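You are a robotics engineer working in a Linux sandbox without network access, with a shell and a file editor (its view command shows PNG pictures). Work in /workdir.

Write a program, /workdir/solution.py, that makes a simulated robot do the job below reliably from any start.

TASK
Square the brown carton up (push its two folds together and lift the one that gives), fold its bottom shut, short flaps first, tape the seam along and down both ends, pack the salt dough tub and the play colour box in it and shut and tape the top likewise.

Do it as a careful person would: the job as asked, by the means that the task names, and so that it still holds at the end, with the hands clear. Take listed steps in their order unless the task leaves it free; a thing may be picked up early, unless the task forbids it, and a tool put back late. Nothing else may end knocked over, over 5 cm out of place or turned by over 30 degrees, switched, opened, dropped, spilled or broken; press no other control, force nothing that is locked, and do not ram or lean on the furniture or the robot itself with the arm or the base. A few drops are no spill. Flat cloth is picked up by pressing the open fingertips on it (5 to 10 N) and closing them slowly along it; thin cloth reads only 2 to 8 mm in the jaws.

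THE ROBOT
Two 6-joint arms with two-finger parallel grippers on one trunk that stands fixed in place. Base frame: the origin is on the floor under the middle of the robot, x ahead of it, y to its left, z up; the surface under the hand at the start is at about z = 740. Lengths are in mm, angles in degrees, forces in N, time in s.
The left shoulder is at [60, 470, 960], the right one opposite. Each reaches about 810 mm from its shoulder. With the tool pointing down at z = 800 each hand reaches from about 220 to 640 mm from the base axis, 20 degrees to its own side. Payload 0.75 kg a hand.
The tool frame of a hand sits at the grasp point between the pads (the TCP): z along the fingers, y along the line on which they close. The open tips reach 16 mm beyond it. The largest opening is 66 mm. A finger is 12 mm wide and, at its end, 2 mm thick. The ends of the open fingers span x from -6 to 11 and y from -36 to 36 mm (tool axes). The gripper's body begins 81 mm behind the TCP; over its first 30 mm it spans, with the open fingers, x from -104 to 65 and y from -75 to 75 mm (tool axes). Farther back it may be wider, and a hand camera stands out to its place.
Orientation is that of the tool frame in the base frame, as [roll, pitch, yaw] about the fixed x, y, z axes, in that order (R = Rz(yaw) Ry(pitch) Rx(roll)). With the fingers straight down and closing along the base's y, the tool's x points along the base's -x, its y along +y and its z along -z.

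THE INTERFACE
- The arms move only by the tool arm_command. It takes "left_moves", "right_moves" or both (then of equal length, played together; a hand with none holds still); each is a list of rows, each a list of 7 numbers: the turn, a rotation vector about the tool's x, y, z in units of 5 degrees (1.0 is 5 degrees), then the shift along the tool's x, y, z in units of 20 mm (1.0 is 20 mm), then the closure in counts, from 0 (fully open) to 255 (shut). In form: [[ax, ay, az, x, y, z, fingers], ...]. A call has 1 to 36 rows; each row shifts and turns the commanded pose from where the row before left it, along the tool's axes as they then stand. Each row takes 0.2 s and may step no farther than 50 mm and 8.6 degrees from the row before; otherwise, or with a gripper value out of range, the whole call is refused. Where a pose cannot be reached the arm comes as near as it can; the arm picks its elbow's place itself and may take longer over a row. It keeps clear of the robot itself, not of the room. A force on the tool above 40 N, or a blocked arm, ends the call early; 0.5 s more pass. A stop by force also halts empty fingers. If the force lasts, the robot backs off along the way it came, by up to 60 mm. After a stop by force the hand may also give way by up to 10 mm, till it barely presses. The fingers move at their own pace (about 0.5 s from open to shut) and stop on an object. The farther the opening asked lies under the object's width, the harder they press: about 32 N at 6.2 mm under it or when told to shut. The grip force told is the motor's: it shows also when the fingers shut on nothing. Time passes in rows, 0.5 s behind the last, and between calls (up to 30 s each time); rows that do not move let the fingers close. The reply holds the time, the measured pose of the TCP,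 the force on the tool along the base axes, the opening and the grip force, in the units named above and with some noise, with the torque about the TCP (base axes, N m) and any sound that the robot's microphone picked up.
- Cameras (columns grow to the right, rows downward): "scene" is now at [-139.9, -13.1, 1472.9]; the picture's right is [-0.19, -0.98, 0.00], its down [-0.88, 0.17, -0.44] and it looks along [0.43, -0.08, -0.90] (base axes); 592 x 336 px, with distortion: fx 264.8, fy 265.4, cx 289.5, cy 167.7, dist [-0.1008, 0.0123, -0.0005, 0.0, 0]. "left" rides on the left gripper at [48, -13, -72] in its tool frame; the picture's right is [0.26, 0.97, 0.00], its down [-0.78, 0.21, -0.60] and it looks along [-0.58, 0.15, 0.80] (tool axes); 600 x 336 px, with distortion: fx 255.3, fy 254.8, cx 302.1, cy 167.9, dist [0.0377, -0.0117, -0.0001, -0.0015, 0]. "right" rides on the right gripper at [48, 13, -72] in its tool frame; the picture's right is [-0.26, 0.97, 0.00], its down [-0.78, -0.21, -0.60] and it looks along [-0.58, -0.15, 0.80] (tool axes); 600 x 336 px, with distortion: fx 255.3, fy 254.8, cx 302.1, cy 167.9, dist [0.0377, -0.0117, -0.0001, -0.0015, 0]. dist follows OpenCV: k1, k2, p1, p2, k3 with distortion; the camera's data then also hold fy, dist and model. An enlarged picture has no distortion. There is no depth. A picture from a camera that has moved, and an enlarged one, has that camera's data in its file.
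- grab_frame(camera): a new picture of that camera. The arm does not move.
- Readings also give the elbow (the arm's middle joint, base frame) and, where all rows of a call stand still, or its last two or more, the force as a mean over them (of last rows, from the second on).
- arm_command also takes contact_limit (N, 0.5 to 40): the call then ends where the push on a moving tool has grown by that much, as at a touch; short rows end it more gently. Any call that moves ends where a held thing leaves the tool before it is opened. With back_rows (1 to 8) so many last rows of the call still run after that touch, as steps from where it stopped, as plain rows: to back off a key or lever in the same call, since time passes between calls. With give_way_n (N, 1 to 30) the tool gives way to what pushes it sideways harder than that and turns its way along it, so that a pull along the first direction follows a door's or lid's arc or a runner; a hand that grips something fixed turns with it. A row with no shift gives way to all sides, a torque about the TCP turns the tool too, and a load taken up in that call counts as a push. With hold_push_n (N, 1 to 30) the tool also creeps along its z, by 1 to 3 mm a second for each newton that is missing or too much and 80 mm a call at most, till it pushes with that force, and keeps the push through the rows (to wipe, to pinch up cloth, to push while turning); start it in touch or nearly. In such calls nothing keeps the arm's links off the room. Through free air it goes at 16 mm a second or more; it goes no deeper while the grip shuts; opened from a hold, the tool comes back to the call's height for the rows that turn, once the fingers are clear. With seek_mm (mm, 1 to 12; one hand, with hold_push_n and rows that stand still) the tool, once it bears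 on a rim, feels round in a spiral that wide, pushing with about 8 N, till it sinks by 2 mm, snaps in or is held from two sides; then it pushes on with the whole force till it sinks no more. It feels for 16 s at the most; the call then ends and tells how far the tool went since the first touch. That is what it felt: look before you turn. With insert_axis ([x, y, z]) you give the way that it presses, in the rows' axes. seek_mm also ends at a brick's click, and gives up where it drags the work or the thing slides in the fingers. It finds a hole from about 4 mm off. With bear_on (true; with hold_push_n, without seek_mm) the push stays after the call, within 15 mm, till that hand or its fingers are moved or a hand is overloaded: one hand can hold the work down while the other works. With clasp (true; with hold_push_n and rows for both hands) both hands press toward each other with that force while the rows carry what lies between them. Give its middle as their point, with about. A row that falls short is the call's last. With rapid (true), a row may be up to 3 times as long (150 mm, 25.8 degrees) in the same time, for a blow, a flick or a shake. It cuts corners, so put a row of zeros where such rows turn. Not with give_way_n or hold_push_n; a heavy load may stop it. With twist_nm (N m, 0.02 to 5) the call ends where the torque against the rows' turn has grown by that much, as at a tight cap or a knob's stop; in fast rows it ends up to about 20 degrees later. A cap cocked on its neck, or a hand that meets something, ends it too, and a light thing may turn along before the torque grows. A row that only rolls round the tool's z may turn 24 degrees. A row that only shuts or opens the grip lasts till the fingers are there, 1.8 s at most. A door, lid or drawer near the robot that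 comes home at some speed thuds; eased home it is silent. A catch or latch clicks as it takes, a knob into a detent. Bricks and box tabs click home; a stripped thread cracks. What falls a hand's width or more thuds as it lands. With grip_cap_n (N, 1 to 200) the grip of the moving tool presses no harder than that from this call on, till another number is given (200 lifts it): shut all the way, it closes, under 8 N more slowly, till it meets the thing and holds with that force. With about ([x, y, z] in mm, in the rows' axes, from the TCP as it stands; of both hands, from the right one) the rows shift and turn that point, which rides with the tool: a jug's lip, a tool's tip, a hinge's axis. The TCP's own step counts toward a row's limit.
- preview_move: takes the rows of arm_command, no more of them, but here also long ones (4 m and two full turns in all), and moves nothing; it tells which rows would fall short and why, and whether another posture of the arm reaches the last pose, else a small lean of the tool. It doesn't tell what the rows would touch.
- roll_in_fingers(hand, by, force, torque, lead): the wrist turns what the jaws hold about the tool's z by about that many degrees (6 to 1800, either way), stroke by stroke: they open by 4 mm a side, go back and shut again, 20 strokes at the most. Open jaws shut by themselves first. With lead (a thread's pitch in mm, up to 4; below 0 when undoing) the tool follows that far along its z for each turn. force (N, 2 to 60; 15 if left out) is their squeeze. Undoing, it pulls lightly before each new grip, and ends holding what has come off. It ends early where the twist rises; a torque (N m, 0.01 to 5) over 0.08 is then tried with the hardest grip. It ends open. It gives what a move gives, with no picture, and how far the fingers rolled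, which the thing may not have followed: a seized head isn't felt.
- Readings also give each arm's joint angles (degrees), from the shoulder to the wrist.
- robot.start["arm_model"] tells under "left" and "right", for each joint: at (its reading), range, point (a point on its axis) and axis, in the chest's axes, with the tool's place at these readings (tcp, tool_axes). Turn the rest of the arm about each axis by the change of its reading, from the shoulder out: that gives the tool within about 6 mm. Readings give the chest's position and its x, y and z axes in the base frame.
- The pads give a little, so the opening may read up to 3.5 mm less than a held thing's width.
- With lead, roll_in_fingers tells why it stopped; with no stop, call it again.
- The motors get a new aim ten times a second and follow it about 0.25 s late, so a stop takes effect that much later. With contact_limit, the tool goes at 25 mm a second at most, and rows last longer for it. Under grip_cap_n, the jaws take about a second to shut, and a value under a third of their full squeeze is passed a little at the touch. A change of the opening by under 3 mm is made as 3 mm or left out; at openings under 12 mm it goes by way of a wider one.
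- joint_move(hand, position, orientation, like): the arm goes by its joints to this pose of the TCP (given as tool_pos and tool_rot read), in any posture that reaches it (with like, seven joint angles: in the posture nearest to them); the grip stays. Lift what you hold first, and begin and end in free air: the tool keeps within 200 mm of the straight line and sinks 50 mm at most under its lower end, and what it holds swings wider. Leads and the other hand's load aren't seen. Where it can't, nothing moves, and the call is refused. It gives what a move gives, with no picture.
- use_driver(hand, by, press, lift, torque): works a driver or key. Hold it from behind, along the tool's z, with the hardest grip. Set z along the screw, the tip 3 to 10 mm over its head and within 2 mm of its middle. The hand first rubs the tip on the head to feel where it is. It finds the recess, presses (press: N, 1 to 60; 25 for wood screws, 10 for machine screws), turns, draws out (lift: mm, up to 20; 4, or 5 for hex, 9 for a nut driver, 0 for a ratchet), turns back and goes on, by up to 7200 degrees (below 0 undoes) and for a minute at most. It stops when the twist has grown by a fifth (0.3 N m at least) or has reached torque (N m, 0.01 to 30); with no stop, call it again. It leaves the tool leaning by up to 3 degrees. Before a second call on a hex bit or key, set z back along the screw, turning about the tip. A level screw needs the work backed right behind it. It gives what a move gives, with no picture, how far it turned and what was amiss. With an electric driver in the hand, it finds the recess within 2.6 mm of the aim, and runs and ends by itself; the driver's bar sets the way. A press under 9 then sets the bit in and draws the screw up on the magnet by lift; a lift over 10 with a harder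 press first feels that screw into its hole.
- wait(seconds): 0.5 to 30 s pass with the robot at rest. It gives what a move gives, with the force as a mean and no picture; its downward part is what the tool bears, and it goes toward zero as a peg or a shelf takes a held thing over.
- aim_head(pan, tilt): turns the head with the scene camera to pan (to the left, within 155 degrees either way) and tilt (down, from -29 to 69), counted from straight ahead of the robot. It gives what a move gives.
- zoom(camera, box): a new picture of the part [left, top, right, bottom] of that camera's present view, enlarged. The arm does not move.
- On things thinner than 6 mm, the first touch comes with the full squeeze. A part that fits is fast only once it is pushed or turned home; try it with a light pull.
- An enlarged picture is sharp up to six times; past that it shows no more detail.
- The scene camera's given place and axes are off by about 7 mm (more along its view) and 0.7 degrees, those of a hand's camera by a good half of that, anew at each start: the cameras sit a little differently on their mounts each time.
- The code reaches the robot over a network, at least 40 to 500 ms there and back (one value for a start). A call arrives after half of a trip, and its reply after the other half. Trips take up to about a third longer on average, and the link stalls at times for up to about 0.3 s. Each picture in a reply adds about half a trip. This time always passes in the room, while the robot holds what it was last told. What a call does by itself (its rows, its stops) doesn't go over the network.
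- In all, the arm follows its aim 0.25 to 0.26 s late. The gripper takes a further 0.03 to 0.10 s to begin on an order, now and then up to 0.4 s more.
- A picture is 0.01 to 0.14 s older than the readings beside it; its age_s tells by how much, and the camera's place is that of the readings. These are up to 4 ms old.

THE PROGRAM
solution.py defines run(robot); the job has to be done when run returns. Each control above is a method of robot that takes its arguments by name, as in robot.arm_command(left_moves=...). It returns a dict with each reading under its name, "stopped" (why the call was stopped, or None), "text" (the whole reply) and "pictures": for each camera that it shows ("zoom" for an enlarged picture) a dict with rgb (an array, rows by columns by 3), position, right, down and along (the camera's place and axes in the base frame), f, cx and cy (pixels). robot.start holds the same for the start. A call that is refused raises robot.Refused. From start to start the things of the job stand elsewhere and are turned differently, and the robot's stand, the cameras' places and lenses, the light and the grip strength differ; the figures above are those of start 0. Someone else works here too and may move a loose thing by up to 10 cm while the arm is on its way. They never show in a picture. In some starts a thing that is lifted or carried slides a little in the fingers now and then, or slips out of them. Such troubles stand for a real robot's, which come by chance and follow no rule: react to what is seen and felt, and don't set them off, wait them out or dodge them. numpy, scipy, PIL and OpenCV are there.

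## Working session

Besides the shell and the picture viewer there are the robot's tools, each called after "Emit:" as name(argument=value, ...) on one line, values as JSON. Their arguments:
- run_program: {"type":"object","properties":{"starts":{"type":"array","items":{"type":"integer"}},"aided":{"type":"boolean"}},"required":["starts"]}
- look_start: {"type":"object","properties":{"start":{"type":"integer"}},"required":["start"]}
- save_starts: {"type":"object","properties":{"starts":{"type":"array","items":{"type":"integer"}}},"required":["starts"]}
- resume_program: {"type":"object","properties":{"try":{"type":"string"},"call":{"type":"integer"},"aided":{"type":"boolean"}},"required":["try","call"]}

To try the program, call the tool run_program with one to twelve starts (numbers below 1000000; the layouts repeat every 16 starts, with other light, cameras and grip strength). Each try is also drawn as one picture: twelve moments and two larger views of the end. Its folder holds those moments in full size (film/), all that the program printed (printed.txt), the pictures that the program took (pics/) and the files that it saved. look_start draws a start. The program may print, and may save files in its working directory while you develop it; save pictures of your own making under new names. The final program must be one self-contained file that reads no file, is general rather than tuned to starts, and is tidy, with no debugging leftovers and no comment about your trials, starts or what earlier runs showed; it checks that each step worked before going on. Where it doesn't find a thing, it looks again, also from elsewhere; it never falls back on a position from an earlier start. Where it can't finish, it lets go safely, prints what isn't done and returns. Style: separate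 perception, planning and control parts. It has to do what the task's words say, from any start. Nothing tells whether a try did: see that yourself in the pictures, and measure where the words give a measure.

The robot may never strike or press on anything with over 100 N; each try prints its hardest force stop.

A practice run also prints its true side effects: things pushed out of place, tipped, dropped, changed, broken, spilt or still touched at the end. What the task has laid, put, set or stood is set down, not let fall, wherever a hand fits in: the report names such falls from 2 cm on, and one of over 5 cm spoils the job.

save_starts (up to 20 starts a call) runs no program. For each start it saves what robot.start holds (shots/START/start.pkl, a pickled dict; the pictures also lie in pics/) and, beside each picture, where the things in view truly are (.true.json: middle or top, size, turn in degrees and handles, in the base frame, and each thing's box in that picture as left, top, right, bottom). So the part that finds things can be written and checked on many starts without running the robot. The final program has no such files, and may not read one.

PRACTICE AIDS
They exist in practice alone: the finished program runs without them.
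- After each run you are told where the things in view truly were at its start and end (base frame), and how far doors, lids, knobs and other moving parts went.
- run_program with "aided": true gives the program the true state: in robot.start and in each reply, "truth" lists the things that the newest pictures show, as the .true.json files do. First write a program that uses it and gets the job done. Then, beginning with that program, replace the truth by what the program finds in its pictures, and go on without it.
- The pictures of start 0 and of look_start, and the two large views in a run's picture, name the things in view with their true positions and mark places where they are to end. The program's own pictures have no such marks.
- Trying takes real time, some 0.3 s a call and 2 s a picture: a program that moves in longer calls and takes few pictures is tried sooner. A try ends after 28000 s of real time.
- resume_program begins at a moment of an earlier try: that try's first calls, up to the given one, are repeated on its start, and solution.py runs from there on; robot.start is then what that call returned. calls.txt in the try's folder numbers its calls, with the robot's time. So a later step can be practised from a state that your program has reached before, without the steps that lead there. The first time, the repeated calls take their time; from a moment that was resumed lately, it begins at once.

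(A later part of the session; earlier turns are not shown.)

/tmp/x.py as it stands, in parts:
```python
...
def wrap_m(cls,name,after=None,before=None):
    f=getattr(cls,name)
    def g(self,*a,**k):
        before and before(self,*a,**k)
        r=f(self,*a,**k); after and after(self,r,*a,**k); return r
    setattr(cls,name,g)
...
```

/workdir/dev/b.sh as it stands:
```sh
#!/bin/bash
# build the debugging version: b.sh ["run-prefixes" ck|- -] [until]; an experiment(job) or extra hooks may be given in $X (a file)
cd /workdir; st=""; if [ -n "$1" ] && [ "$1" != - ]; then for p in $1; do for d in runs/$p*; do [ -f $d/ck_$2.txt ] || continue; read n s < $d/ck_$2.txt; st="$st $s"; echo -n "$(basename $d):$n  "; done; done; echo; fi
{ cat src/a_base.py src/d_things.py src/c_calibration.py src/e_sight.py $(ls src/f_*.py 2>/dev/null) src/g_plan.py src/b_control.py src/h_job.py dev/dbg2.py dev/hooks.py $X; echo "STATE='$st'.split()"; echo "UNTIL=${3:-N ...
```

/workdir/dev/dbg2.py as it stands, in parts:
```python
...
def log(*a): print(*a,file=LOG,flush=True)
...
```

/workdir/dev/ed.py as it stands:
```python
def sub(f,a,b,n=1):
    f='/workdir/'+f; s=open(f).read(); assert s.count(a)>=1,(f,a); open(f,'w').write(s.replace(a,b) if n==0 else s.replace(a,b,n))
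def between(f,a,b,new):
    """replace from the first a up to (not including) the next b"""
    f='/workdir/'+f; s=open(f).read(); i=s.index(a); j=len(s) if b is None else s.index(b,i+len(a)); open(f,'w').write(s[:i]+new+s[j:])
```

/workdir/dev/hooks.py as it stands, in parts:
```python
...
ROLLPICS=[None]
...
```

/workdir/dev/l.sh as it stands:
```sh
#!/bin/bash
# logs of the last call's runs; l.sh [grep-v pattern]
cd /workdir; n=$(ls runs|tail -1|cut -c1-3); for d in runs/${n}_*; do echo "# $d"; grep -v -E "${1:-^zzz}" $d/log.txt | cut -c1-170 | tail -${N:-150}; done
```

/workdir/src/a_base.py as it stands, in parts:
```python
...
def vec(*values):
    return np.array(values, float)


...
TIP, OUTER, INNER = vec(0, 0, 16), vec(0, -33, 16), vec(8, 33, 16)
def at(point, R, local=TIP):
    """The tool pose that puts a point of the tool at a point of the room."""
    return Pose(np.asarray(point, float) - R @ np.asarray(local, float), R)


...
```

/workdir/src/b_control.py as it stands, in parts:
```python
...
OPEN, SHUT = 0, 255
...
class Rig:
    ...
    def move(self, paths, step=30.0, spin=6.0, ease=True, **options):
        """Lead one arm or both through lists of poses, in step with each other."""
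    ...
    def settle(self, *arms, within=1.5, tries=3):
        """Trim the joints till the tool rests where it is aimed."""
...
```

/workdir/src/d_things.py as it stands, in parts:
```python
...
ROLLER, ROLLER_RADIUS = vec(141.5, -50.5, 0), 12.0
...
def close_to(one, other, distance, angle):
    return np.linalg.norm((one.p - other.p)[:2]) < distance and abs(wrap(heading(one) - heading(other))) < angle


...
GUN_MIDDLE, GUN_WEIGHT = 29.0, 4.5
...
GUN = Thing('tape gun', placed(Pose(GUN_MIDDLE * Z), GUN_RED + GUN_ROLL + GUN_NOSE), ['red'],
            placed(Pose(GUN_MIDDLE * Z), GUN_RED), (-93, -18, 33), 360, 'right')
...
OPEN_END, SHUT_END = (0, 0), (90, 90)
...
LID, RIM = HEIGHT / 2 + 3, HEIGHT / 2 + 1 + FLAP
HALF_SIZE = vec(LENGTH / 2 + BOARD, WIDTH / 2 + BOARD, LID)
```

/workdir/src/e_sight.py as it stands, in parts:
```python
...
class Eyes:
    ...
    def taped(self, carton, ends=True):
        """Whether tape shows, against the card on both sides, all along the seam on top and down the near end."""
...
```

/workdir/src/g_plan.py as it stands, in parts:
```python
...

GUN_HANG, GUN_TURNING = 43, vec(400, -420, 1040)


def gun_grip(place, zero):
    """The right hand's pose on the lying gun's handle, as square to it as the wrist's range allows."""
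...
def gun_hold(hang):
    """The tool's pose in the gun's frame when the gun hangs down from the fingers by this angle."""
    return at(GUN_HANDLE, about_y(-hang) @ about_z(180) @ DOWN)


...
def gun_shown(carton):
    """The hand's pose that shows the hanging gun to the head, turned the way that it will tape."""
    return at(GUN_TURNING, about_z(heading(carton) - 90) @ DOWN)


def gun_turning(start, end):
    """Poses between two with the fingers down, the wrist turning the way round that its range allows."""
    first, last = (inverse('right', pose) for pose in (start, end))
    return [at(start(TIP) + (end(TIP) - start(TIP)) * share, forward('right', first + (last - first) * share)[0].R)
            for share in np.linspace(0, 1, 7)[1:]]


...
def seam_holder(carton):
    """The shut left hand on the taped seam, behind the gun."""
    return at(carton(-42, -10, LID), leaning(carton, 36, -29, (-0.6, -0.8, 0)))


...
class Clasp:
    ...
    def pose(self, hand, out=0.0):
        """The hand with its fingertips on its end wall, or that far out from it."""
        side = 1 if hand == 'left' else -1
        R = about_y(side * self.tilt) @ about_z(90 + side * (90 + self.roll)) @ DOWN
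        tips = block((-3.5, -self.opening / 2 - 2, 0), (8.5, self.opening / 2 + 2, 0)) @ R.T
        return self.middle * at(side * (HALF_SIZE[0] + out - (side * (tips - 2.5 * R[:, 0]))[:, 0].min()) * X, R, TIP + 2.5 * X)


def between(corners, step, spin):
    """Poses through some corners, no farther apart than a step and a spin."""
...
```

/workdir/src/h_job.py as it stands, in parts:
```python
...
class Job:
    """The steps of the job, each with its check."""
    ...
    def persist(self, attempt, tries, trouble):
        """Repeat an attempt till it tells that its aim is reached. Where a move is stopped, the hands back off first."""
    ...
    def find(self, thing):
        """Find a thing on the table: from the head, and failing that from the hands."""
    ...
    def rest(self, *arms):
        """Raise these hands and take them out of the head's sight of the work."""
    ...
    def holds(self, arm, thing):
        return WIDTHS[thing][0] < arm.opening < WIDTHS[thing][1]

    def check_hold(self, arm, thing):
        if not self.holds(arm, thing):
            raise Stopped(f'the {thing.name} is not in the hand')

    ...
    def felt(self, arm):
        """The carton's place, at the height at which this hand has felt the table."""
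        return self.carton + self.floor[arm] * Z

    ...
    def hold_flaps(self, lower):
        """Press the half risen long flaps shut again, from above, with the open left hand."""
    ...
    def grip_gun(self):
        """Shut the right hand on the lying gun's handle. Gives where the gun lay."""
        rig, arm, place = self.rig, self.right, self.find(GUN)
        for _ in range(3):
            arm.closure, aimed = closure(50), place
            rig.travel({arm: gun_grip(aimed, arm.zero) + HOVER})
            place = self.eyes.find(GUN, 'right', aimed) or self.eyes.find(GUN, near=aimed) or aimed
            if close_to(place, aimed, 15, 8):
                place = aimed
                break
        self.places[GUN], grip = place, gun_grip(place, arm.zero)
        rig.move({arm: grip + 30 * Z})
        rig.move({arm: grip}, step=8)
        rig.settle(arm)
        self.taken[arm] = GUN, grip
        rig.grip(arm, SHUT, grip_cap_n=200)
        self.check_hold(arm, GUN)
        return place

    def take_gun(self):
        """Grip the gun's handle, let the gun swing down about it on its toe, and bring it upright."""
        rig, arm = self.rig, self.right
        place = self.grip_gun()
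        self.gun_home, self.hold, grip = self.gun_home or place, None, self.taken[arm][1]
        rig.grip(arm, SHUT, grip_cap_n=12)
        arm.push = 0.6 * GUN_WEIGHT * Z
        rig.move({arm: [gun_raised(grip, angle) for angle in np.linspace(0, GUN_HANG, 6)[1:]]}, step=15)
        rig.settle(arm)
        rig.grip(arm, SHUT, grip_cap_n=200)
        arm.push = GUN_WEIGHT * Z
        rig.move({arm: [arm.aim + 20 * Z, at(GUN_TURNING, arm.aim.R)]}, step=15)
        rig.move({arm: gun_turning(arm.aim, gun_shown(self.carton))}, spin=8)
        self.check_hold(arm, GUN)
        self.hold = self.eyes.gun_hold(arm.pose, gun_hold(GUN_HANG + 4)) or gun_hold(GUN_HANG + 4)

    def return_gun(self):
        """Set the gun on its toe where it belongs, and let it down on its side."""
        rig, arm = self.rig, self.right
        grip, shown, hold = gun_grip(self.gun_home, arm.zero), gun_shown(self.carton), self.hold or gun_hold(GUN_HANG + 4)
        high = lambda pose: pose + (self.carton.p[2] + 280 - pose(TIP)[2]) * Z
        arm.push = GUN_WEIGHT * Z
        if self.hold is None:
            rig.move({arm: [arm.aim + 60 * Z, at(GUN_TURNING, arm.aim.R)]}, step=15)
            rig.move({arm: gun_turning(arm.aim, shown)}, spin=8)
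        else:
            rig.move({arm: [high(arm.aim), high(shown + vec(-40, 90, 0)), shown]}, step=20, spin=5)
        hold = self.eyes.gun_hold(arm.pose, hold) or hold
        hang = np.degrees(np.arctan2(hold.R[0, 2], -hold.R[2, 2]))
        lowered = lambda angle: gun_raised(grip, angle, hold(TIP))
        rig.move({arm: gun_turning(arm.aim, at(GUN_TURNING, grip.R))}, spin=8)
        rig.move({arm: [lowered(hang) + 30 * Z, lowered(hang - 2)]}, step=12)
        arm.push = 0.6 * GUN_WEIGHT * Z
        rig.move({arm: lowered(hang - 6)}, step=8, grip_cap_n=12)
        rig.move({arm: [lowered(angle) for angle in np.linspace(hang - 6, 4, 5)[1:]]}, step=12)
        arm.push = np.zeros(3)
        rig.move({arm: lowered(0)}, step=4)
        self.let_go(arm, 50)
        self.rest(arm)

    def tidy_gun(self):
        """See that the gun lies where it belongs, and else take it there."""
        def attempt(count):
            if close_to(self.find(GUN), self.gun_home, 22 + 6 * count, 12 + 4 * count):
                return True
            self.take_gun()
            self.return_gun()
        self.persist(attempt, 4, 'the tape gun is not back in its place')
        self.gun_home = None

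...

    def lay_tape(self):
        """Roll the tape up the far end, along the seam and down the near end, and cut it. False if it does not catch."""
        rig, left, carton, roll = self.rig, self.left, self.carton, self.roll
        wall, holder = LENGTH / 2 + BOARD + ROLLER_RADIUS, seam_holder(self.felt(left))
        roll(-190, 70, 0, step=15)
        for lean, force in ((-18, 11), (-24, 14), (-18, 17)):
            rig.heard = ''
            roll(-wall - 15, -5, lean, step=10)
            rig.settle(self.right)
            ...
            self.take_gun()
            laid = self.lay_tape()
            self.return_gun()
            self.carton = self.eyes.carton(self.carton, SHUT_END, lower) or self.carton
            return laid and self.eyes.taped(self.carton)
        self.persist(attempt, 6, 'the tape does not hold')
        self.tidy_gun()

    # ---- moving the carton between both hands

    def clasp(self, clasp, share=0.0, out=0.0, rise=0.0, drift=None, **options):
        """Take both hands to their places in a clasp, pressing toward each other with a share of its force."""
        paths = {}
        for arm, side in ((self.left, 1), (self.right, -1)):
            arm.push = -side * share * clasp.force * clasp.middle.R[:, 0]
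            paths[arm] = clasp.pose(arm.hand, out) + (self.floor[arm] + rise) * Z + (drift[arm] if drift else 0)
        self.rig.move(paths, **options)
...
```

Emit:
resume_program(try="118_start2", call=628, aided=true)

```text
start 2: the program ran to its end; ended at 1067 s after 81 calls; force stops 0; side effects: parcel gun is still touched; picture: runs/119_start2/film.png
truly, at the start (base frame, mm): salt dough tub middle [374.0, 152.0, 771.0], turned -129.0 degrees; brown carton inside top [416.0, -64.0, 813.0], turned -106.0 degrees; play colour box middle [578.0, 174.0, 765.0], turned 20.0 degrees; catch dish middle [378.0, 740.0, 751.0], turned 90.0 degrees; pivot pin middle [493.0, 745.0, 780.0], turned 90.0 degrees; brown carton back bottom flap middle [336.0, -187.0, 751.0], turned to 0.0 degrees (shut 90.0, open 0.0); brown carton back wall middle [417.0, -210.0, 751.0], turned to 178.0 degrees (shut 90.0, open 0.0); brown carton front bottom flap middle [376.0, -53.0, 742.0], turned to 0.0 degrees (shut 90.0, open 0.0); pin block middle [493.0, 745.0, 762.0], turned -90.0 degrees; brown carton left bottom flap middle [388.0, -25.0, 748.0], turned to 0.0 degrees (shut 90.0, open 0.0); brown carton left wall middle [465.0, -47.0, 748.0], turned to 2.0 degrees (shut 90.0, open 0.0); press lever middle [506.0, 825.0, 756.0], turned -86.0 degrees; brown carton back top flap middle [497.0, -234.0, 751.0], turned to 0.0 degrees (shut 90.0, open 0.0); press stand middle [536.0, 615.0, 837.0], turned -90.0 degrees; star die middle [388.0, 490.0, 747.0], turned 90.0 degrees; brown carton front top flap middle [537.0, -99.0, 742.0], turned to 0.0 degrees (shut 90.0, open 0.0)
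truly, at the end (base frame, mm): red tape gun middle [243.0, 18.0, 1025.0], turned -43.0 degrees; noodle die middle [378.0, 400.0, 747.0], turned 90.0 degrees; brown carton left top flap middle [326.0, -65.0, 834.0], turned to 90.1 degrees (shut 90.0, open 0.0); pin cap middle [473.0, 400.0, 749.0], turned 90.0 degrees; star die middle [388.0, 490.0, 747.0], turned 90.0 degrees; brown carton left wall middle [301.0, -40.0, 790.0], turned to 87.4 degrees (shut 90.0, open 0.0); brown carton front top flap middle [394.0, -89.0, 838.0], turned to 90.4 degrees (shut 90.0, open 0.0); brown carton back top flap middle [344.0, -142.0, 838.0], turned to 90.2 degrees (shut 90.0, open 0.0); lever knob middle [483.0, 490.0, 757.0], turned 90.0 degrees; press piston middle [578.0, 395.0, 777.0], turned 90.0 degrees; brown carton back wall middle [317.0, -166.0, 790.0], turned to 92.6 degrees (shut 90.0, open 0.0); press barrel middle [588.0, 485.0, 775.0], turned 90.0 degrees; brown carton right top flap middle [412.0, -166.0, 834.0], turned to 90.9 degrees (shut 90.0, open 0.0); press stand middle [536.0, 615.0, 837.0], turned -90.0 degrees
truly, parts that move: brown carton back bottom flap turns from 90 (shut) to 0 (open) degrees: 0 at the start, -10.6 to 90.4 on the way, 90 at the end; brown carton back wall turns from 90 (shut) to 0 (open) degrees: 178 at the start, 45 to 178 on the way, 92.6 at the end; brown carton front bottom flap turns from 90 (shut) to 0 (open) degrees: 0 at the start, 0 to 90.4 on the way, 90 at the end; brown carton left bottom flap turns from 90 (shut) to 0 (open) degrees: 0 at the start, 0 to 98.3 on the way, 89.7 at the end; brown carton left wall turns from 90 (shut) to 0 (open) degrees: 2 at the start, 2 to 135 on the way, 87.4 at the end; brown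 carton back top flap turns from 90 (shut) to 0 (open) degrees: 0 at the start, -1 to 90.4 on the way, 90.2 at the end; brown carton front top flap turns from 90 (shut) to 0 (open) degrees: 0 at the start, -0.3 to 90.4 on the way, 90.4 at the end; brown carton left top flap turns from 90 (shut) to 0 (open) degrees: 0 at the start, 0 to 91.3 on the way, 90.1 at the end
```

```bash
cd /workdir && dev/l.sh '^   !.*heard'
```

```text
# runs/119_start2
   629 see gun S [ 541.4 -348.1    4.8]  err [ 9.4  4.9 -0.2]
   631 see gun H [ 543.1 -348.6    5. ]  err [11.1  4.4 -0. ]
   held tip[-47. -18.  -5.] beta 46 play -0 twist -0
   G true tip[-50. -18.  -9.] beta 46 play 2 twist 2 op 21.7 q [  8.  -3.  95.   1.  89. -35.]
644 aim[-190 70 0 0 0] est[-186 -0 70] F[-1 -1 2] | true[-185 -3 75] lean -1 side -1 box[1 6 -3] 132
646 aim[-130 -5 -18 0 0] est[-130 -1 -5] F[0 -2 0] | true[-130 -2 1] lean -19 side -1 box[1 6 -3] 132
650 aim[-116 -5 -18 6 0] est[-114 -1 -6] F[-11 -10 -5] | true[-116 -8 -2] lean -17 side -1 box[1 6 -3] 132
652 aim[-116 -5 -18 11 0] est[-105 -3 -6] F[-9 -6 -6] rip | true[-118 -1 -7] lean -14 side -2 box[1 6 -3] 132
654 aim[-116 30 -18 11 0] est[-103 -1 27] F[-5 -0 -12] snap | true[-118 -4 24] lean -13 side -1 box[1 6 -3] 132
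656 aim[-116 41 -18 11 0] est[-102 -0 39] F[-5 1 -11] rip | true[-118 -4 35] lean -13 side -1 box[1 6 -3] 132
658 aim[-116 45 -18 11 0] est[-102 -1 43] F[-5 0 -11] | true[-117 -15 40] lean -13 side 1 box[1 6 -3] 132
660 aim[-116 49 -18 11 0] est[-102 -0 46] F[-5 1 -11] | true[-116 -10 44] lean -13 side -0 box[1 6 -3] 132
662 aim[-116 53 -18 11 0] est[-101 -1 50] F[-4 0 -10] | true[-116 -1 49] lean -13 side -1 box[1 6 -3] 132
664 aim[-116 57 -18 11 0] est[-97 -2 58] F[-3 0 -9] | true[-112 -6 54] lean -14 side -0 box[1 6 -3] 132
666 aim[-108 67 -14 7 0] est[-87 1 67] F[-6 -10 -4] | true[-89 3 69] lean -15 side -3 box[1 6 -3] 132
668 aim[-96 71 -8 2 0] est[-90 -1 71] F[-5 -10 -2] | true[-93 1 72] lean -8 side -2 box[1 6 -3] 132
670 aim[-94 61 -3 3 4] est[-84 1 60] F[-4 -10 -2] | true[-85 1 62] lean -4 side -1 box[1 6 -3] 132
672 aim[-90 61 8 3 11] est[-82 1 59] F[-2 -9 6] rip,
673 aim[-60 59 8 3 11] est[-56 -0 59] F[-2 -6 6] rip
674 aim[-30 59 8 3 11] est[-29 2 59] F[-3 7 2] rip
677 aim[0 59 20 3 11] est[2 -1 59] F[-4 7 2] rip
678 aim[30 59 32 3 11] est[32 1 58] F[-6 7 1] rip,
679 aim[60 58 44 3 11] est[63 0 55] F[-7 7 2] rip, | true[57 4 60] lean 46 side 1 box[1 5 -3] 132
681 aim[88 55 56 3 11] est[89 3 52] F[-11 8 1] rip | true[82 6 61] lean 59 side 2 box[1 5 -3] 132
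689 aim[102 53 58 2 10] est[101 3 51] F[-12 8 1] rip | true[96 6 59] lean 61 side 1 box[1 5 -3] 132
691 aim[118 53 60 2 0] est[125 4 49] F[-14 9 -4] | true[125 9 50] lean 57 side 1 box[1 5 -3] 132
693 aim[120 31 60 0 0] est[126 3 25] F[2 0 -1] | true[127 7 25] lean 57 side 1 box[1 5 -3] 132
695 aim[112 29 60 -4 0] est[111 -0 23] F[17 -11 -7] | true[114 4 20] lean 56 side 0 box[1 5 -3] 132
697 aim[106 27 60 -7 2] est[101 1 19] F[18 -10 -9] | true[114 -1 7] lean 52 side 2 box[1 5 -3] 132
699 aim[106 5 60 -7 2] est[101 1 -5] F[7 0 0] snap | true[114 -1 -18] lean 51 side 2 box[1 5 -3] 132
701 aim[124 5 58 0 0] est[126 3 0] F[-13 10 -3] | true[139 4 -12] lean 50 side 2 box[1 5 -3] 132
703 aim[150 20 48 0 0] est[152 2 16] F[14 -10 -6] | true[169 3 6] lean 40 side 2 box[1 5 -3] 132
705 aim[160 90 30 0 0] est[162 1 87] F[9 -10 -4] snap | true[177 1 84] lean 23 side 2 box[1 5 -3] 132
DONE 1067.2
```

```bash
cd /workdir
python3 - <<'E'
import sys; sys.path.insert(0,'dev')
from ed import *
between('src/h_job.py','    def lay_tape(self):','    # ---- moving the carton between','''    def catch_tape(self):
        """Press the tape's end on the far wall and roll it up toward the edge. Gives where the wall seems to be, if it holds."""
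        rig, roll = self.rig, self.roll
        for lean, force in ((-18, 9), (-24, 11), (-18, 14)):
            roll(-WALL - 15, -5, lean, step=10)
            rig.settle(self.right)
            wall = roll(-WALL, -5, lean, 6)[0]
            wall = min(roll(wall, -5, lean, force)[0], -WALL + 12)
            rig.heard = ''
            on_wall = roll(wall, 30, -18, force)[0]
            if 'rip' in rig.heard and 'snap' not in rig.heard:
                return on_wall
            roll(-WALL - 15, 30, -18)
        return None

    def tape_seam(self, wall):
        """Roll the tape over the far edge and along the seam, the left hand making way and then holding on behind the gun."""
        rig, left, carton, roll = self.rig, self.left, self.carton, self.roll
        for height in range(41, 80, 4):
            if roll(wall - 4, height, -18, 9)[0] > wall + 4:
                break
        roll(-WALL + 8, height + 10, -14, 7)
        for height in range(height + 14, 90, 5):
            if roll(-96, height, -8, 2)[0] > -101:
                break
        top = level = LID + ROLLER_RADIUS - 2
        settled = lambda place: np.clip(place[2], level - 14, level + 8)
        roll(-94, top, -3, 3, 4)
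        for along in (-90, -60, -30):
            top = settled(roll(along, top, 8, 3, 11))
        holder, left.push = seam_holder(self.felt(left)), np.zeros(3)
        rig.move({left: [left.aim + carton.R @ way for way in (vec(20, -10, 45), vec(5, -110, 60))]})
        left.closure = SHUT
        rig.move({left: holder + carton.R @ vec(40, -110, 60)})
        for along, lean in ((0, 20), (30, 32), (60, 44), (88, 56)):
            top = settled(roll(along, top, lean, 3, 11))
        rig.move({left: [holder + carton.R @ vec(0, -50, 35), holder + 12 * Z]})
        rig.settle(left)
        for force in (8, 22):
            left.push = -force * Z
            rig.move({left: holder}, step=5)
        return settled(roll(104, top, 58, 2, 11))

    def tape_near_end(self, top):
        """Roll the tape down the near wall. The gun swings down in the fingers as it is pressed there, so the hand rises."""
        roll = self.roll
        roll(WALL, top + 2, 60, 1)
        roll(WALL + 4, top - 9, 60)
        self.rig.settle(self.right)
        wall = roll(WALL - 2, top - 8, 60, -4)[0]
        for rise in (-2, 3):
            wall = max(roll(wall - 2, top + rise, 60, -8)[0], WALL - 22)
        roll(wall, top - 40, 60, -8)
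        return wall

    def lay_tape(self):
        """Roll the tape up the far end, along the seam and down the near end, and cut it. True if it went on in one piece."""
        rig, left = self.rig, self.left
        self.roll(-190, 70, 0, step=15)
        wall = self.catch_tape()
        if wall is None:
            self.roll(-190, 70, 0, step=15)
            return False
        self.tape_near_end(self.tape_seam(wall))
        whole = 'snap' not in rig.heard
        for along, height, lean in ((WALL + 8, 10, 58), (150, 25, 48), (160, 90, 30)):
            self.roll(along, height, lean)
        left.push = np.zeros(3)
        rig.move({left: [left.aim + 25 * Z, left.aim + self.carton.R @ vec(40, -130, 80)]})
        self.rest(left)
        return whole

    def tape(self, lower):
        """Tape the shut flaps, and again if the tape has torn or does not show along the seam and down the end."""
        def attempt(_):
            if not self.left.push.any():
                self.hold_flaps(lower)
            if self.right not in self.taken:
                self.take_gun()
            whole = self.lay_tape()
            self.show_gun()
            if whole:
                self.carton = self.eyes.carton(self.carton, SHUT_END, lower) or self.carton
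                return self.eyes.taped(self.carton)
        self.persist(attempt, 6, 'the tape does not hold')
        self.tidy_gun()

''')
between('src/h_job.py','        rig.move({arm: [arm.aim + 20 * Z, at(GUN_TURNING','        hang = np.degrees(','''        self.show_gun()

    def show_gun(self):
        """Bring the gun before the head, and see how it hangs in the fingers."""
        rig, arm, shown = self.rig, self.right, gun_shown(self.carton)
        high = lambda pose: pose + (self.carton.p[2] + 280 - pose(TIP)[2]) * Z
        arm.push = GUN_WEIGHT * Z
        if self.hold is None:
            rig.move({arm: [arm.aim + 20 * Z, at(GUN_TURNING, arm.aim.R)]}, step=15)
            rig.move({arm: gun_turning(arm.aim, shown)}, spin=8)
            self.hold = gun_hold(GUN_HANG + 4)
        elif np.linalg.norm(arm.aim.p - shown.p) > 30:
            rig.move({arm: [high(arm.aim), high(shown + vec(-40, 90, 0)), shown]}, step=20, spin=5)
        self.check_hold(arm, GUN)
        self.hold = self.eyes.gun_hold(arm.pose, self.hold) or self.hold

    def return_gun(self):
        """Set the gun on its toe where it belongs, and let it down on its side."""
        rig, arm = self.rig, self.right
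        self.show_gun()
        grip, hold = gun_grip(self.gun_home, arm.zero), self.hold
''')
sub('src/h_job.py','''        rig.grip(arm, SHUT, grip_cap_n=200)
        arm.push = GUN_WEIGHT * Z
        self.show_gun()''','''        rig.grip(arm, SHUT, grip_cap_n=200)
        self.show_gun()''')
between('src/h_job.py','''        """See that the gun lies where it belongs''','''        self.gun_home = None''','''        """Put the gun back, and see that it lies where it belongs."""
        def attempt(count):
            if self.right not in self.taken:
                if close_to(self.find(GUN), self.gun_home, 18 + 5 * count, 9 + 3 * count):
                    return True
                self.take_gun()
            self.return_gun()
        self.persist(attempt, 6, 'the tape gun is not back in its place')
''')
sub('src/h_job.py',"        roll(wall, top - 40, 60, -8)\n        return wall\n","        roll(wall, top - 40, 60, -8)\n")
sub('src/g_plan.py',"GUN_HANG, GUN_TURNING = 43, vec(400, -420, 1040)","GUN_HANG, GUN_TURNING = 43, vec(400, -420, 1040)\nWALL = HALF_SIZE[0] + ROLLER_RADIUS")
E
cat >> dev/x_full.py <<'E'
def _lt(self,r):
    log('  ',D['calls'],'lay_tape',r,D.pop('snaps',[]))
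wrap_m(Job,'lay_tape',after=_lt)
_r3=Job.roll
def _roll3(self,*a,**k):
    r=_r3(self,*a,**k)
    if 'snap' in self.rig.reply['text']: D.setdefault('snaps',[]).append(tuple(int(v) for v in a[:2]))
    return r
Job.roll=_roll3
E
cat dev/x_full.py > /tmp/x.py; cat >> /tmp/x.py <<'E'
def experiment(job):
    ROLLPICS[0]=lambda a,z,l:1 if (a>=100 or a<-90 and z<60) and a<140 else 0
    job.tape(SHUT_END if job.carton.p[2]<800 else OPEN_END)
E
X=/tmp/x.py dev/b.sh 118 13
```

```text
118_start0:519  118_start1:525  118_start2:628  
```

Emit:
resume_program(try="118_start2", call=628, aided=true)

```text
start 2: the program ran to its end; ended at 1386 s after 319 calls; force stops 0; side effects: none; picture: runs/120_start2/film.png
truly, at the start (base frame, mm): salt dough tub middle [374.0, 152.0, 771.0], turned -129.0 degrees; brown carton inside top [416.0, -64.0, 813.0], turned -106.0 degrees; play colour box middle [578.0, 174.0, 765.0], turned 20.0 degrees; catch dish middle [378.0, 740.0, 751.0], turned 90.0 degrees; pivot pin middle [493.0, 745.0, 780.0], turned 90.0 degrees; brown carton back bottom flap middle [336.0, -187.0, 751.0], turned to 0.0 degrees (shut 90.0, open 0.0); brown carton back wall middle [417.0, -210.0, 751.0], turned to 178.0 degrees (shut 90.0, open 0.0); brown carton front bottom flap middle [376.0, -53.0, 742.0], turned to 0.0 degrees (shut 90.0, open 0.0); pin block middle [493.0, 745.0, 762.0], turned -90.0 degrees; brown carton left bottom flap middle [388.0, -25.0, 748.0], turned to 0.0 degrees (shut 90.0, open 0.0); brown carton left wall middle [465.0, -47.0, 748.0], turned to 2.0 degrees (shut 90.0, open 0.0); press lever middle [506.0, 825.0, 756.0], turned -86.0 degrees; brown carton back top flap middle [497.0, -234.0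, 751.0], turned to 0.0 degrees (shut 90.0, open 0.0); press stand middle [536.0, 615.0, 837.0], turned -90.0 degrees; star die middle [388.0, 490.0, 747.0], turned 90.0 degrees; brown carton front top flap middle [537.0, -99.0, 742.0], turned to 0.0 degrees (shut 90.0, open 0.0)
truly, at the end (base frame, mm): brown carton middle [418.0, -63.0, 790.0], turned -49.0 degrees; noodle die middle [378.0, 400.0, 747.0], turned 90.0 degrees; pin cap middle [473.0, 400.0, 749.0], turned 90.0 degrees; brown carton right top flap middle [409.0, -164.0, 834.0], turned to 90.7 degrees (shut 90.0, open 0.0); star die middle [388.0, 490.0, 747.0], turned 90.0 degrees; brown carton back top flap middle [342.0, -140.0, 838.0], turned to 90.3 degrees (shut 90.0, open 0.0); brown carton back wall middle [315.0, -163.0, 790.0], turned to 92.7 degrees (shut 90.0, open 0.0); brown carton right wall middle [434.0, -190.0, 790.0], turned to 87.3 degrees (shut 90.0, open 0.0); lever knob middle [483.0, 490.0, 757.0], turned 90.0 degrees; red tape gun middle [541.0, -356.0, 769.0], turned 3.0 degrees; press piston middle [578.0, 395.0, 777.0], turned 90.0 degrees; brown carton front top flap middle [391.0, -87.0, 838.0], turned to 90.4 degrees (shut 90.0, open 0.0); press barrel middle [588.0, 485.0, 775.0], turned 90.0 degrees; brown carton left top flap middle [324.0, -63.0, 834.0], turned to 90.0 degrees (shut 90.0, open 0.0); brown carton left wall middle [299.0, -37.0, 790.0], turned to 87.3 degrees (shut 90.0, open 0.0); press stand middle [536.0, 615.0, 837.0], turned -90.0 degrees
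truly, parts that move: brown carton back bottom flap turns from 90 (shut) to 0 (open) degrees: 0 at the start, 0 to 0 on the way, 0 at the end; brown carton back wall turns from 90 (shut) to 0 (open) degrees: 178 at the start, 92.6 to 178 on the way, 92.7 at the end; brown carton front bottom flap turns from 90 (shut) to 0 (open) degrees: 0 at the start, 0 to 0 on the way, 0 at the end; brown carton left bottom flap turns from 90 (shut) to 0 (open) degrees: 0 at the start, 0 to 0 on the way, 0 at the end; brown carton left wall turns from 90 (shut) to 0 (open) degrees: 2 at the start, 2 to 87.4 on the way, 87.3 at the end; brown carton back top flap turns from 90 (shut) to 0 (open) degrees: 0 at the start, 0 to 90.4 on the way, 90.3 at the end; brown carton front top flap turns from 90 (shut) to 0 (open) degrees: 0 at the start, 0 to 90.4 on the way, 90.4 at the end; brown carton left top flap turns from 90 (shut) to 0 (open) degrees: 90 at the start, 90 to 90.1 on the way, 90 at the end
```

```bash
cd /workdir && N=60 dev/l.sh '^   !.*heard' | head -50
```

```text
# runs/120_start2
856 aim[-130 30 -18 0 0] est[-127 2 29] F[8 10 -7] | true[-129 8 26] lean -17 side -3 box[-1 4 -3] 132
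858 aim[-130 -5 -18 0 0] est[-130 -1 -6] F[1 -2 0] snap | true[-130 11 -8] lean -18 side -4 box[-1 4 -3] 132
860 aim[-116 -5 -18 6 0] est[-109 -2 -7] F[-10 -12 -3] | true[-118 3 -14] lean -15 side -3 box[-1 4 -3] 132
862 aim[-109 -5 -18 14 0] est[-101 0 -7] F[-14 -14 -4] rip | true[-116 -1 -18] lean -12 side -2 box[-1 4 -3] 132
864 aim[-104 30 -18 14 0] est[-100 2 24] F[-10 -1 -10] rip, | true[-118 4 13] lean -10 side -3 box[-1 4 -3] 132
866 aim[-130 30 -18 0 0] est[-129 1 28] F[7 12 -8] | true[-129 2 24] lean -18 side -2 box[-1 4 -3] 132
868 aim[-190 70 0 0 0] est[-185 1 69] F[-1 0 -10]
   868 lay_tape False []
   held tip[-68. -18.  -9.] beta 72 play -0 twist -0
   G true tip[-73. -18.  -7.] beta 68 play 1 twist -2 op 21.7 q [  9.  -3.  94.  -0.  89. -33.]
871 aim[-190 70 0 0 0] est[-184 -1 70] F[4 13 -10]
872 aim[-130 -5 -18 0 0] est[-130 -2 -5] F[0 -1 0] | true[-128 11 -3] lean -18 side -5 box[-1 4 -3] 132
877 aim[-116 -5 -18 6 0] est[-114 -2 -3] F[-11 -12 -3] | true[-116 5 -5] lean -16 side -4 box[-1 4 -3] 132
879 aim[-114 -5 -18 9 0] est[-104 -2 -5] F[-10 -13 -2] | true[-117 9 -11] lean -13 side -5 box[-1 4 -3] 132
881 aim[-104 30 -18 9 0] est[-100 1 30] F[-5 1 -10] rip | true[-118 5 21] lean -11 side -4 box[-1 4 -3] 132
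883 aim[-104 41 -18 9 0] est[-100 0 40] F[-5 -0 -11] rip | true[-118 5 31] lean -11 side -4 box[-1 4 -3] 132
885 aim[-104 45 -18 9 0] est[-100 1 46] F[-5 -0 -11] | true[-118 5 37] lean -11 side -4 box[-1 4 -3] 132
887 aim[-104 49 -18 9 0] est[-100 1 49] F[-4 1 -10] | true[-118 5 40] lean -11 side -4 box[-1 4 -3] 132
889 aim[-104 53 -18 9 0] est[-100 0 53] F[-4 1 -10] | true[-118 5 44] lean -11 side -4 box[-1 4 -3] 132
891 aim[-104 57 -18 9 0] est[-99 -0 55] F[-6 1 -10] | true[-117 9 48] lean -12 side -4 box[-1 4 -3] 132
893 aim[-104 61 -18 9 0] est[-95 -1 63] F[-2 4 -8] rip
894 aim[-108 71 -14 7 0] est[-84 -0 74] F[-1 -0 -10]
895 aim[-96 75 -8 2 0] est[-88 -2 76] F[-5 -15 1]
896 aim[-94 61 -3 3 4] est[-83 -2 64] F[-4 -13 5]
897 aim[-90 61 8 3 11] est[-81 -3 63] F[-2 -8 6] rip
898 aim[-60 63 8 3 11] est[-51 3 63] F[-2 10 -4] rip
899 aim[-30 63 8 3 11] est[-26 0 63] F[-3 10 -0] rip
902 aim[0 63 20 3 11] est[5 0 63] F[-5 10 -1] rip,
903 aim[30 63 32 3 11] est[33 2 60] F[-9 11 -2] rip
904 aim[60 60 44 3 11] est[62 6 54] F[-14 13 -2] rip,
   REACH right roll:1777 5
905 aim[88 54 56 3 11] est[63 29 44] F[-6 3 2] rip
912 aim[104 47 58 2 11] est[64 34 43] F[2 -3 11] | true[50 29 60] lean 64 side -0 box[-1 4 -3] 132
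914 aim[116 49 60 1 0] est[65 39 43] F[-3 -0 5] | true[52 36 60] lean 64 side -1 box[-1 4 -3] 132
916 aim[120 38 60 0 0] est[65 38 42] F[-12 9 8] | true[52 36 60] lean 66 side -1 box[-1 4 -3] 132
   REACH right tape_near_end:1828 66
   REACH right roll:1777 64
921 aim[114 39 60 -4 0] est[63 39 27] F[14 -6 8] | true[40 36 60] lean 69 side -1 box[-1 4 -3] 132
   ! 923 roll:1777 right hand out of reach, approached as far as the arm can: row 5 (row 5: the arm would meet the other arm; short by 4.0 mm and 0.0
923 aim[61 45 60 -8 0] est[63 36 32] F[13 1 8]
924 aim[92 50 60 -8 0] est[60 18 49] F[9 -4 3]
925 aim[94 7 60 -8 0] est[58 14 24] F[5 -0 15]
926 aim[124 10 58 0 0] est[82 25 25] F[11 -11 9] | true[58 53 61] lean 67 side -5 box[-1 4 -3] 132
928 aim[150 25 48 0 0] est[110 24 30] F[-5 3 4]
929 aim[160 90 30 0 0] est[153 25 68] F[12 -13 -0] snap
   932 lay_tape True [(160, 90)]
   REACH right show_gun:1738 36
   held tip[-70. -18. -10.] beta 76 play -0 twist -0
   G true tip[-74. -19. -11.] beta 73 play 1 twist 1 op 21.8 q [  9.   0.  94.   2.  86. -36.]
```

```bash
cd /workdir && grep -v "^   !.*heard" runs/120_start2/log.txt | head -48 | cut -c1-135; grep -E "lay_tape|G true" runs/120_start2/log.txt | cut -c1-100;  grep -E "heard.*snap" runs/120_start2/log.txt | cut -c1-100
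```

```text
   629 see gun S [ 540.8 -347.6    4.8]  err [ 8.8  5.4 -0.2]
   631 see gun H [ 542.7 -348.3    5.2]  err [10.7  4.7  0.2]
   held tip[-46. -18.  -5.] beta 47 play -0 twist -0
   G true tip[-49. -18.  -9.] beta 46 play 1 twist -2 op 21.7 q [  8.  -3.  95.   1.  89. -36.]
645 aim[-190 70 0 0 0] est[-184 2 70] F[-0 -0 1]
646 aim[-130 -5 -18 0 0] est[-128 1 -3] F[0 -2 -1] | true[-128 4 2] lean -19 side -2 box[1 6 -3] 132
649 aim[-116 -5 -18 6 0] est[-112 -1 -6] F[-11 -9 -5] | true[-117 -3 -4] lean -17 side -2 box[1 6 -3] 132
651 aim[-112 -5 -18 9 0] est[-106 -1 -7] F[-11 -9 -5] rip | true[-117 -4 -8] lean -14 side -1 box[1 6 -3] 132
653 aim[-106 30 -18 9 0] est[-99 1 26] F[-5 1 -12] snap | true[-117 -3 22] lean -12 side -1 box[1 6 -3] 132
655 aim[-130 30 -18 0 0] est[-131 1 29] F[7 9 -6] | true[-134 -3 31] lean -18 side -1 box[1 6 -3] 132
657 aim[-130 -5 -24 0 0] est[-131 -0 -5] F[7 7 -4] snap | true[-134 -2 -3] lean -24 side -1 box[1 6 -3] 132
659 aim[-116 -5 -24 6 0] est[-113 0 -8] F[-12 -9 -6] | true[-118 -4 -9] lean -22 side -1 box[1 6 -3] 132
661 aim[-113 -5 -24 11 0] est[-100 -1 -9] F[-13 -10 -5] rip | true[-116 -7 -17] lean -18 side -1 box[1 6 -3] 132
663 aim[-104 30 -18 11 0] est[-98 0 25] F[-12 -8 -6] rip, | true[-117 -4 19] lean -11 side -1 box[1 6 -3] 132
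665 aim[-130 30 -18 0 0] est[-130 1 30] F[7 8 -5] | true[-132 -2 30] lean -18 side -1 box[1 6 -3] 132
667 aim[-130 -5 -18 0 0] est[-132 -2 -6] F[-0 -1 -0] snap | true[-134 -5 -6] lean -18 side -1 box[1 6 -3] 132
671 aim[-116 -5 -18 6 0] est[-112 -2 -2] F[-10 -9 -5] rip | true[-118 1 -5] lean -16 side -1 box[1 6 -3] 132
673 aim[-112 -5 -18 14 0] est[-98 -1 -4] F[-13 -9 -5] rip | true[-119 -4 -14] lean -10 side -1 box[1 6 -3] 132
675 aim[-104 30 -18 14 0] est[-96 1 28] F[-8 -1 -11] rip, | true[-117 -1 19] lean -10 side -1 box[1 6 -3] 132
677 aim[-130 30 -18 0 0] est[-129 2 34] F[7 9 -6] | true[-131 -6 30] lean -17 side 0 box[1 6 -3] 132
679 aim[-190 70 0 0 0] est[-186 1 72] F[-2 -1 -10]
   679 lay_tape False []
   held tip[-53. -18.  -5.] beta 50 play -0 twist -0
   G true tip[-54. -17. -10.] beta 48 play 1 twist -4 op 21.7 q [  8.  -4.  95.  -0.  88. -35.]
682 aim[-190 70 0 0 0] est[-184 1 75] F[5 9 -6]
683 aim[-130 -5 -18 0 0] est[-131 0 -1] F[0 -1 0] | true[-133 4 3] lean -18 side -2 box[1 6 -3] 132
686 aim[-116 -5 -18 6 0] est[-111 -2 -7] F[-11 -9 -5] rip | true[-118 -3 -6] lean -16 side -1 box[1 6 -3] 132
688 aim[-111 -5 -18 9 0] est[-101 -2 -8] F[-8 -6 -6] rip | true[-116 -9 -11] lean -13 side -1 box[1 6 -3] 132
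690 aim[-104 30 -18 9 0] est[-99 1 26] F[-6 -0 -11] rip, | true[-116 1 22] lean -12 side -2 box[1 6 -3] 132
692 aim[-130 30 -18 0 0] est[-130 -0 28] F[7 9 -5] | true[-132 -3 30] lean -18 side -1 box[1 6 -3] 132
694 aim[-130 -5 -24 0 0] est[-127 0 -6] F[7 7 -3] snap | true[-129 -2 -4] lean -24 side -1 box[1 6 -3] 132
697 aim[-116 -5 -24 6 0] est[-113 -1 -7] F[-10 -9 -6] | true[-117 -11 -7] lean -23 side 0 box[1 6 -3] 132
699 aim[-113 -5 -24 11 0] est[-100 -0 -7] F[-12 -10 -4] rip | true[-116 -6 -15] lean -19 side -1 box[1 6 -3] 132
701 aim[-104 30 -18 11 0] est[-99 2 25] F[-11 -6 -7] rip, | true[-118 -2 19] lean -11 side -1 box[1 6 -3] 132
703 aim[-130 30 -18 0 0] est[-134 3 30] F[7 8 -6] | true[-137 -11 30] lean -18 side 1 box[1 6 -3] 132
705 aim[-130 -5 -18 0 0] est[-137 0 -6] F[-1 0 -2] snap | true[-139 -12 -6] lean -18 side 1 box[1 6 -3] 132
710 aim[-116 -5 -18 6 0] est[-113 -1 -4] F[-11 -9 -5] | true[-116 -10 -5] lean -17 side 1 box[1 6 -3] 132
712 aim[-113 -5 -18 14 0] est[-98 -2 -5] F[-14 -9 -5] rip | true[-118 -8 -13] lean -11 side -0 box[1 6 -3] 132
714 aim[-104 30 -18 14 0] est[-98 -1 28] F[-8 -0 -12] rip, | true[-117 -7 20] lean -11 side 0 box[1 6 -3] 132
716 aim[-130 30 -18 0 0] est[-131 1 35] F[8 9 -6] | true[-133 -2 33] lean -18 side -0 box[1 6 -3] 132
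718 aim[-190 70 0 0 0] est[-188 -0 73] F[-1 1 -10]
   718 lay_tape False []
   held tip[-59. -18.  -5.] beta 54 play -0 twist -0
   G true tip[-61. -18.  -9.] beta 52 play 1 twist 1 op 21.7 q [  8.  -4.  95.   0.  88. -36.]
721 aim[-190 70 0 0 0] est[-187 -1 73] F[4 9 -8]
722 aim[-130 -5 -18 0 0] est[-131 -1 -0] F[-0 -2 0] | true[-131 -1 5] lean -19 side -2 box[1 6 -3] 132
725 aim[-116 -5 -18 6 0] est[-111 -2 -6] F[-11 -10 -5] | true[-117 6 -4] lean -17 side -3 box[1 6 -3] 132
727 aim[-111 -5 -18 9 0] est[-103 -2 -8] F[-11 -8 -5] rip | true[-117 -5 -11] lean -13 side -1 box[1 6 -3] 132
   G true tip[-49. -18.  -9.] beta 46 play 1 twist -2 op 21.7 q [  8.  -3.  95.   1.  89. -36.]
   679 lay_tape False []
   G true tip[-54. -17. -10.] beta 48 play 1 twist -4 op 21.7 q [  8.  -4.  95.  -0.  88. -35.]
   718 lay_tape False []
   G true tip[-61. -18.  -9.] beta 52 play 1 twist 1 op 21.7 q [  8.  -4.  95.   0.  88. -36.]
   758 lay_tape False [(-190, 70)]
   G true tip[-66. -18.  -8.] beta 56 play 1 twist 2 op 21.7 q [  9.  -3.  94.   0.  88. -36.]
   823 lay_tape False [(160, 90)]
   G true tip[-69. -17.  -8.] beta 66 play 2 twist -3 op 21.7 q [  9.  -2.  94.  -1.  88. -38.]
   868 lay_tape False []
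   G true tip[-73. -18.  -7.] beta 68 play 1 twist -2 op 21.7 q [  9.  -3.  94.  -0.  89. -33.]
   932 lay_tape True [(160, 90)]
   G true tip[-74. -19. -11.] beta 73 play 1 twist 1 op 21.8 q [  9.   0.  94.   2.  86. -36.]
   G true tip[-74. -19. -10.] beta 73 play 1 twist 1 op 21.8 q [  9.   0.  94.   2.  86. -36.]
   ! 653 roll:1777 heard: snap, rip
   ! 657 roll:1777 heard: snap
   ! 663 roll:1777 heard: rip, snap, rip
   ! 667 roll:1777 heard: snap
   ! 675 roll:1777 heard: rip, snap, rip
   ! 680 show_gun:1738 heard: snap
   ! 690 roll:1777 heard: rip, snap, rip
   ! 694 roll:1777 heard: snap
   ! 701 roll:1777 heard: rip, snap, rip
   ! 705 roll:1777 heard: snap
   ! 714 roll:1777 heard: rip, snap, rip
   ! 719 show_gun:1738 heard: snap
   ! 729 roll:1777 heard: snap, rip
   ! 733 roll:1777 heard: snap
   ! 741 roll:1777 heard: rip, snap, rip
   ! 745 roll:1777 heard: snap
   ! 754 roll:1777 heard: rip, snap, rip
   ! 758 roll:1777 heard: snap
   ! 815 roll:1777 heard: rip, snap, rip
   ! 820 roll:1777 heard: snap
   ! 843 roll:1777 heard: snap, rip
   ! 847 roll:1777 heard: snap
   ! 854 roll:1777 heard: rip, snap, rip
   ! 858 roll:1777 heard: snap
   ! 864 roll:1777 heard: rip, snap, rip
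   ! 869 show_gun:1738 heard: snap
   ! 929 roll:1777 heard: snap
```

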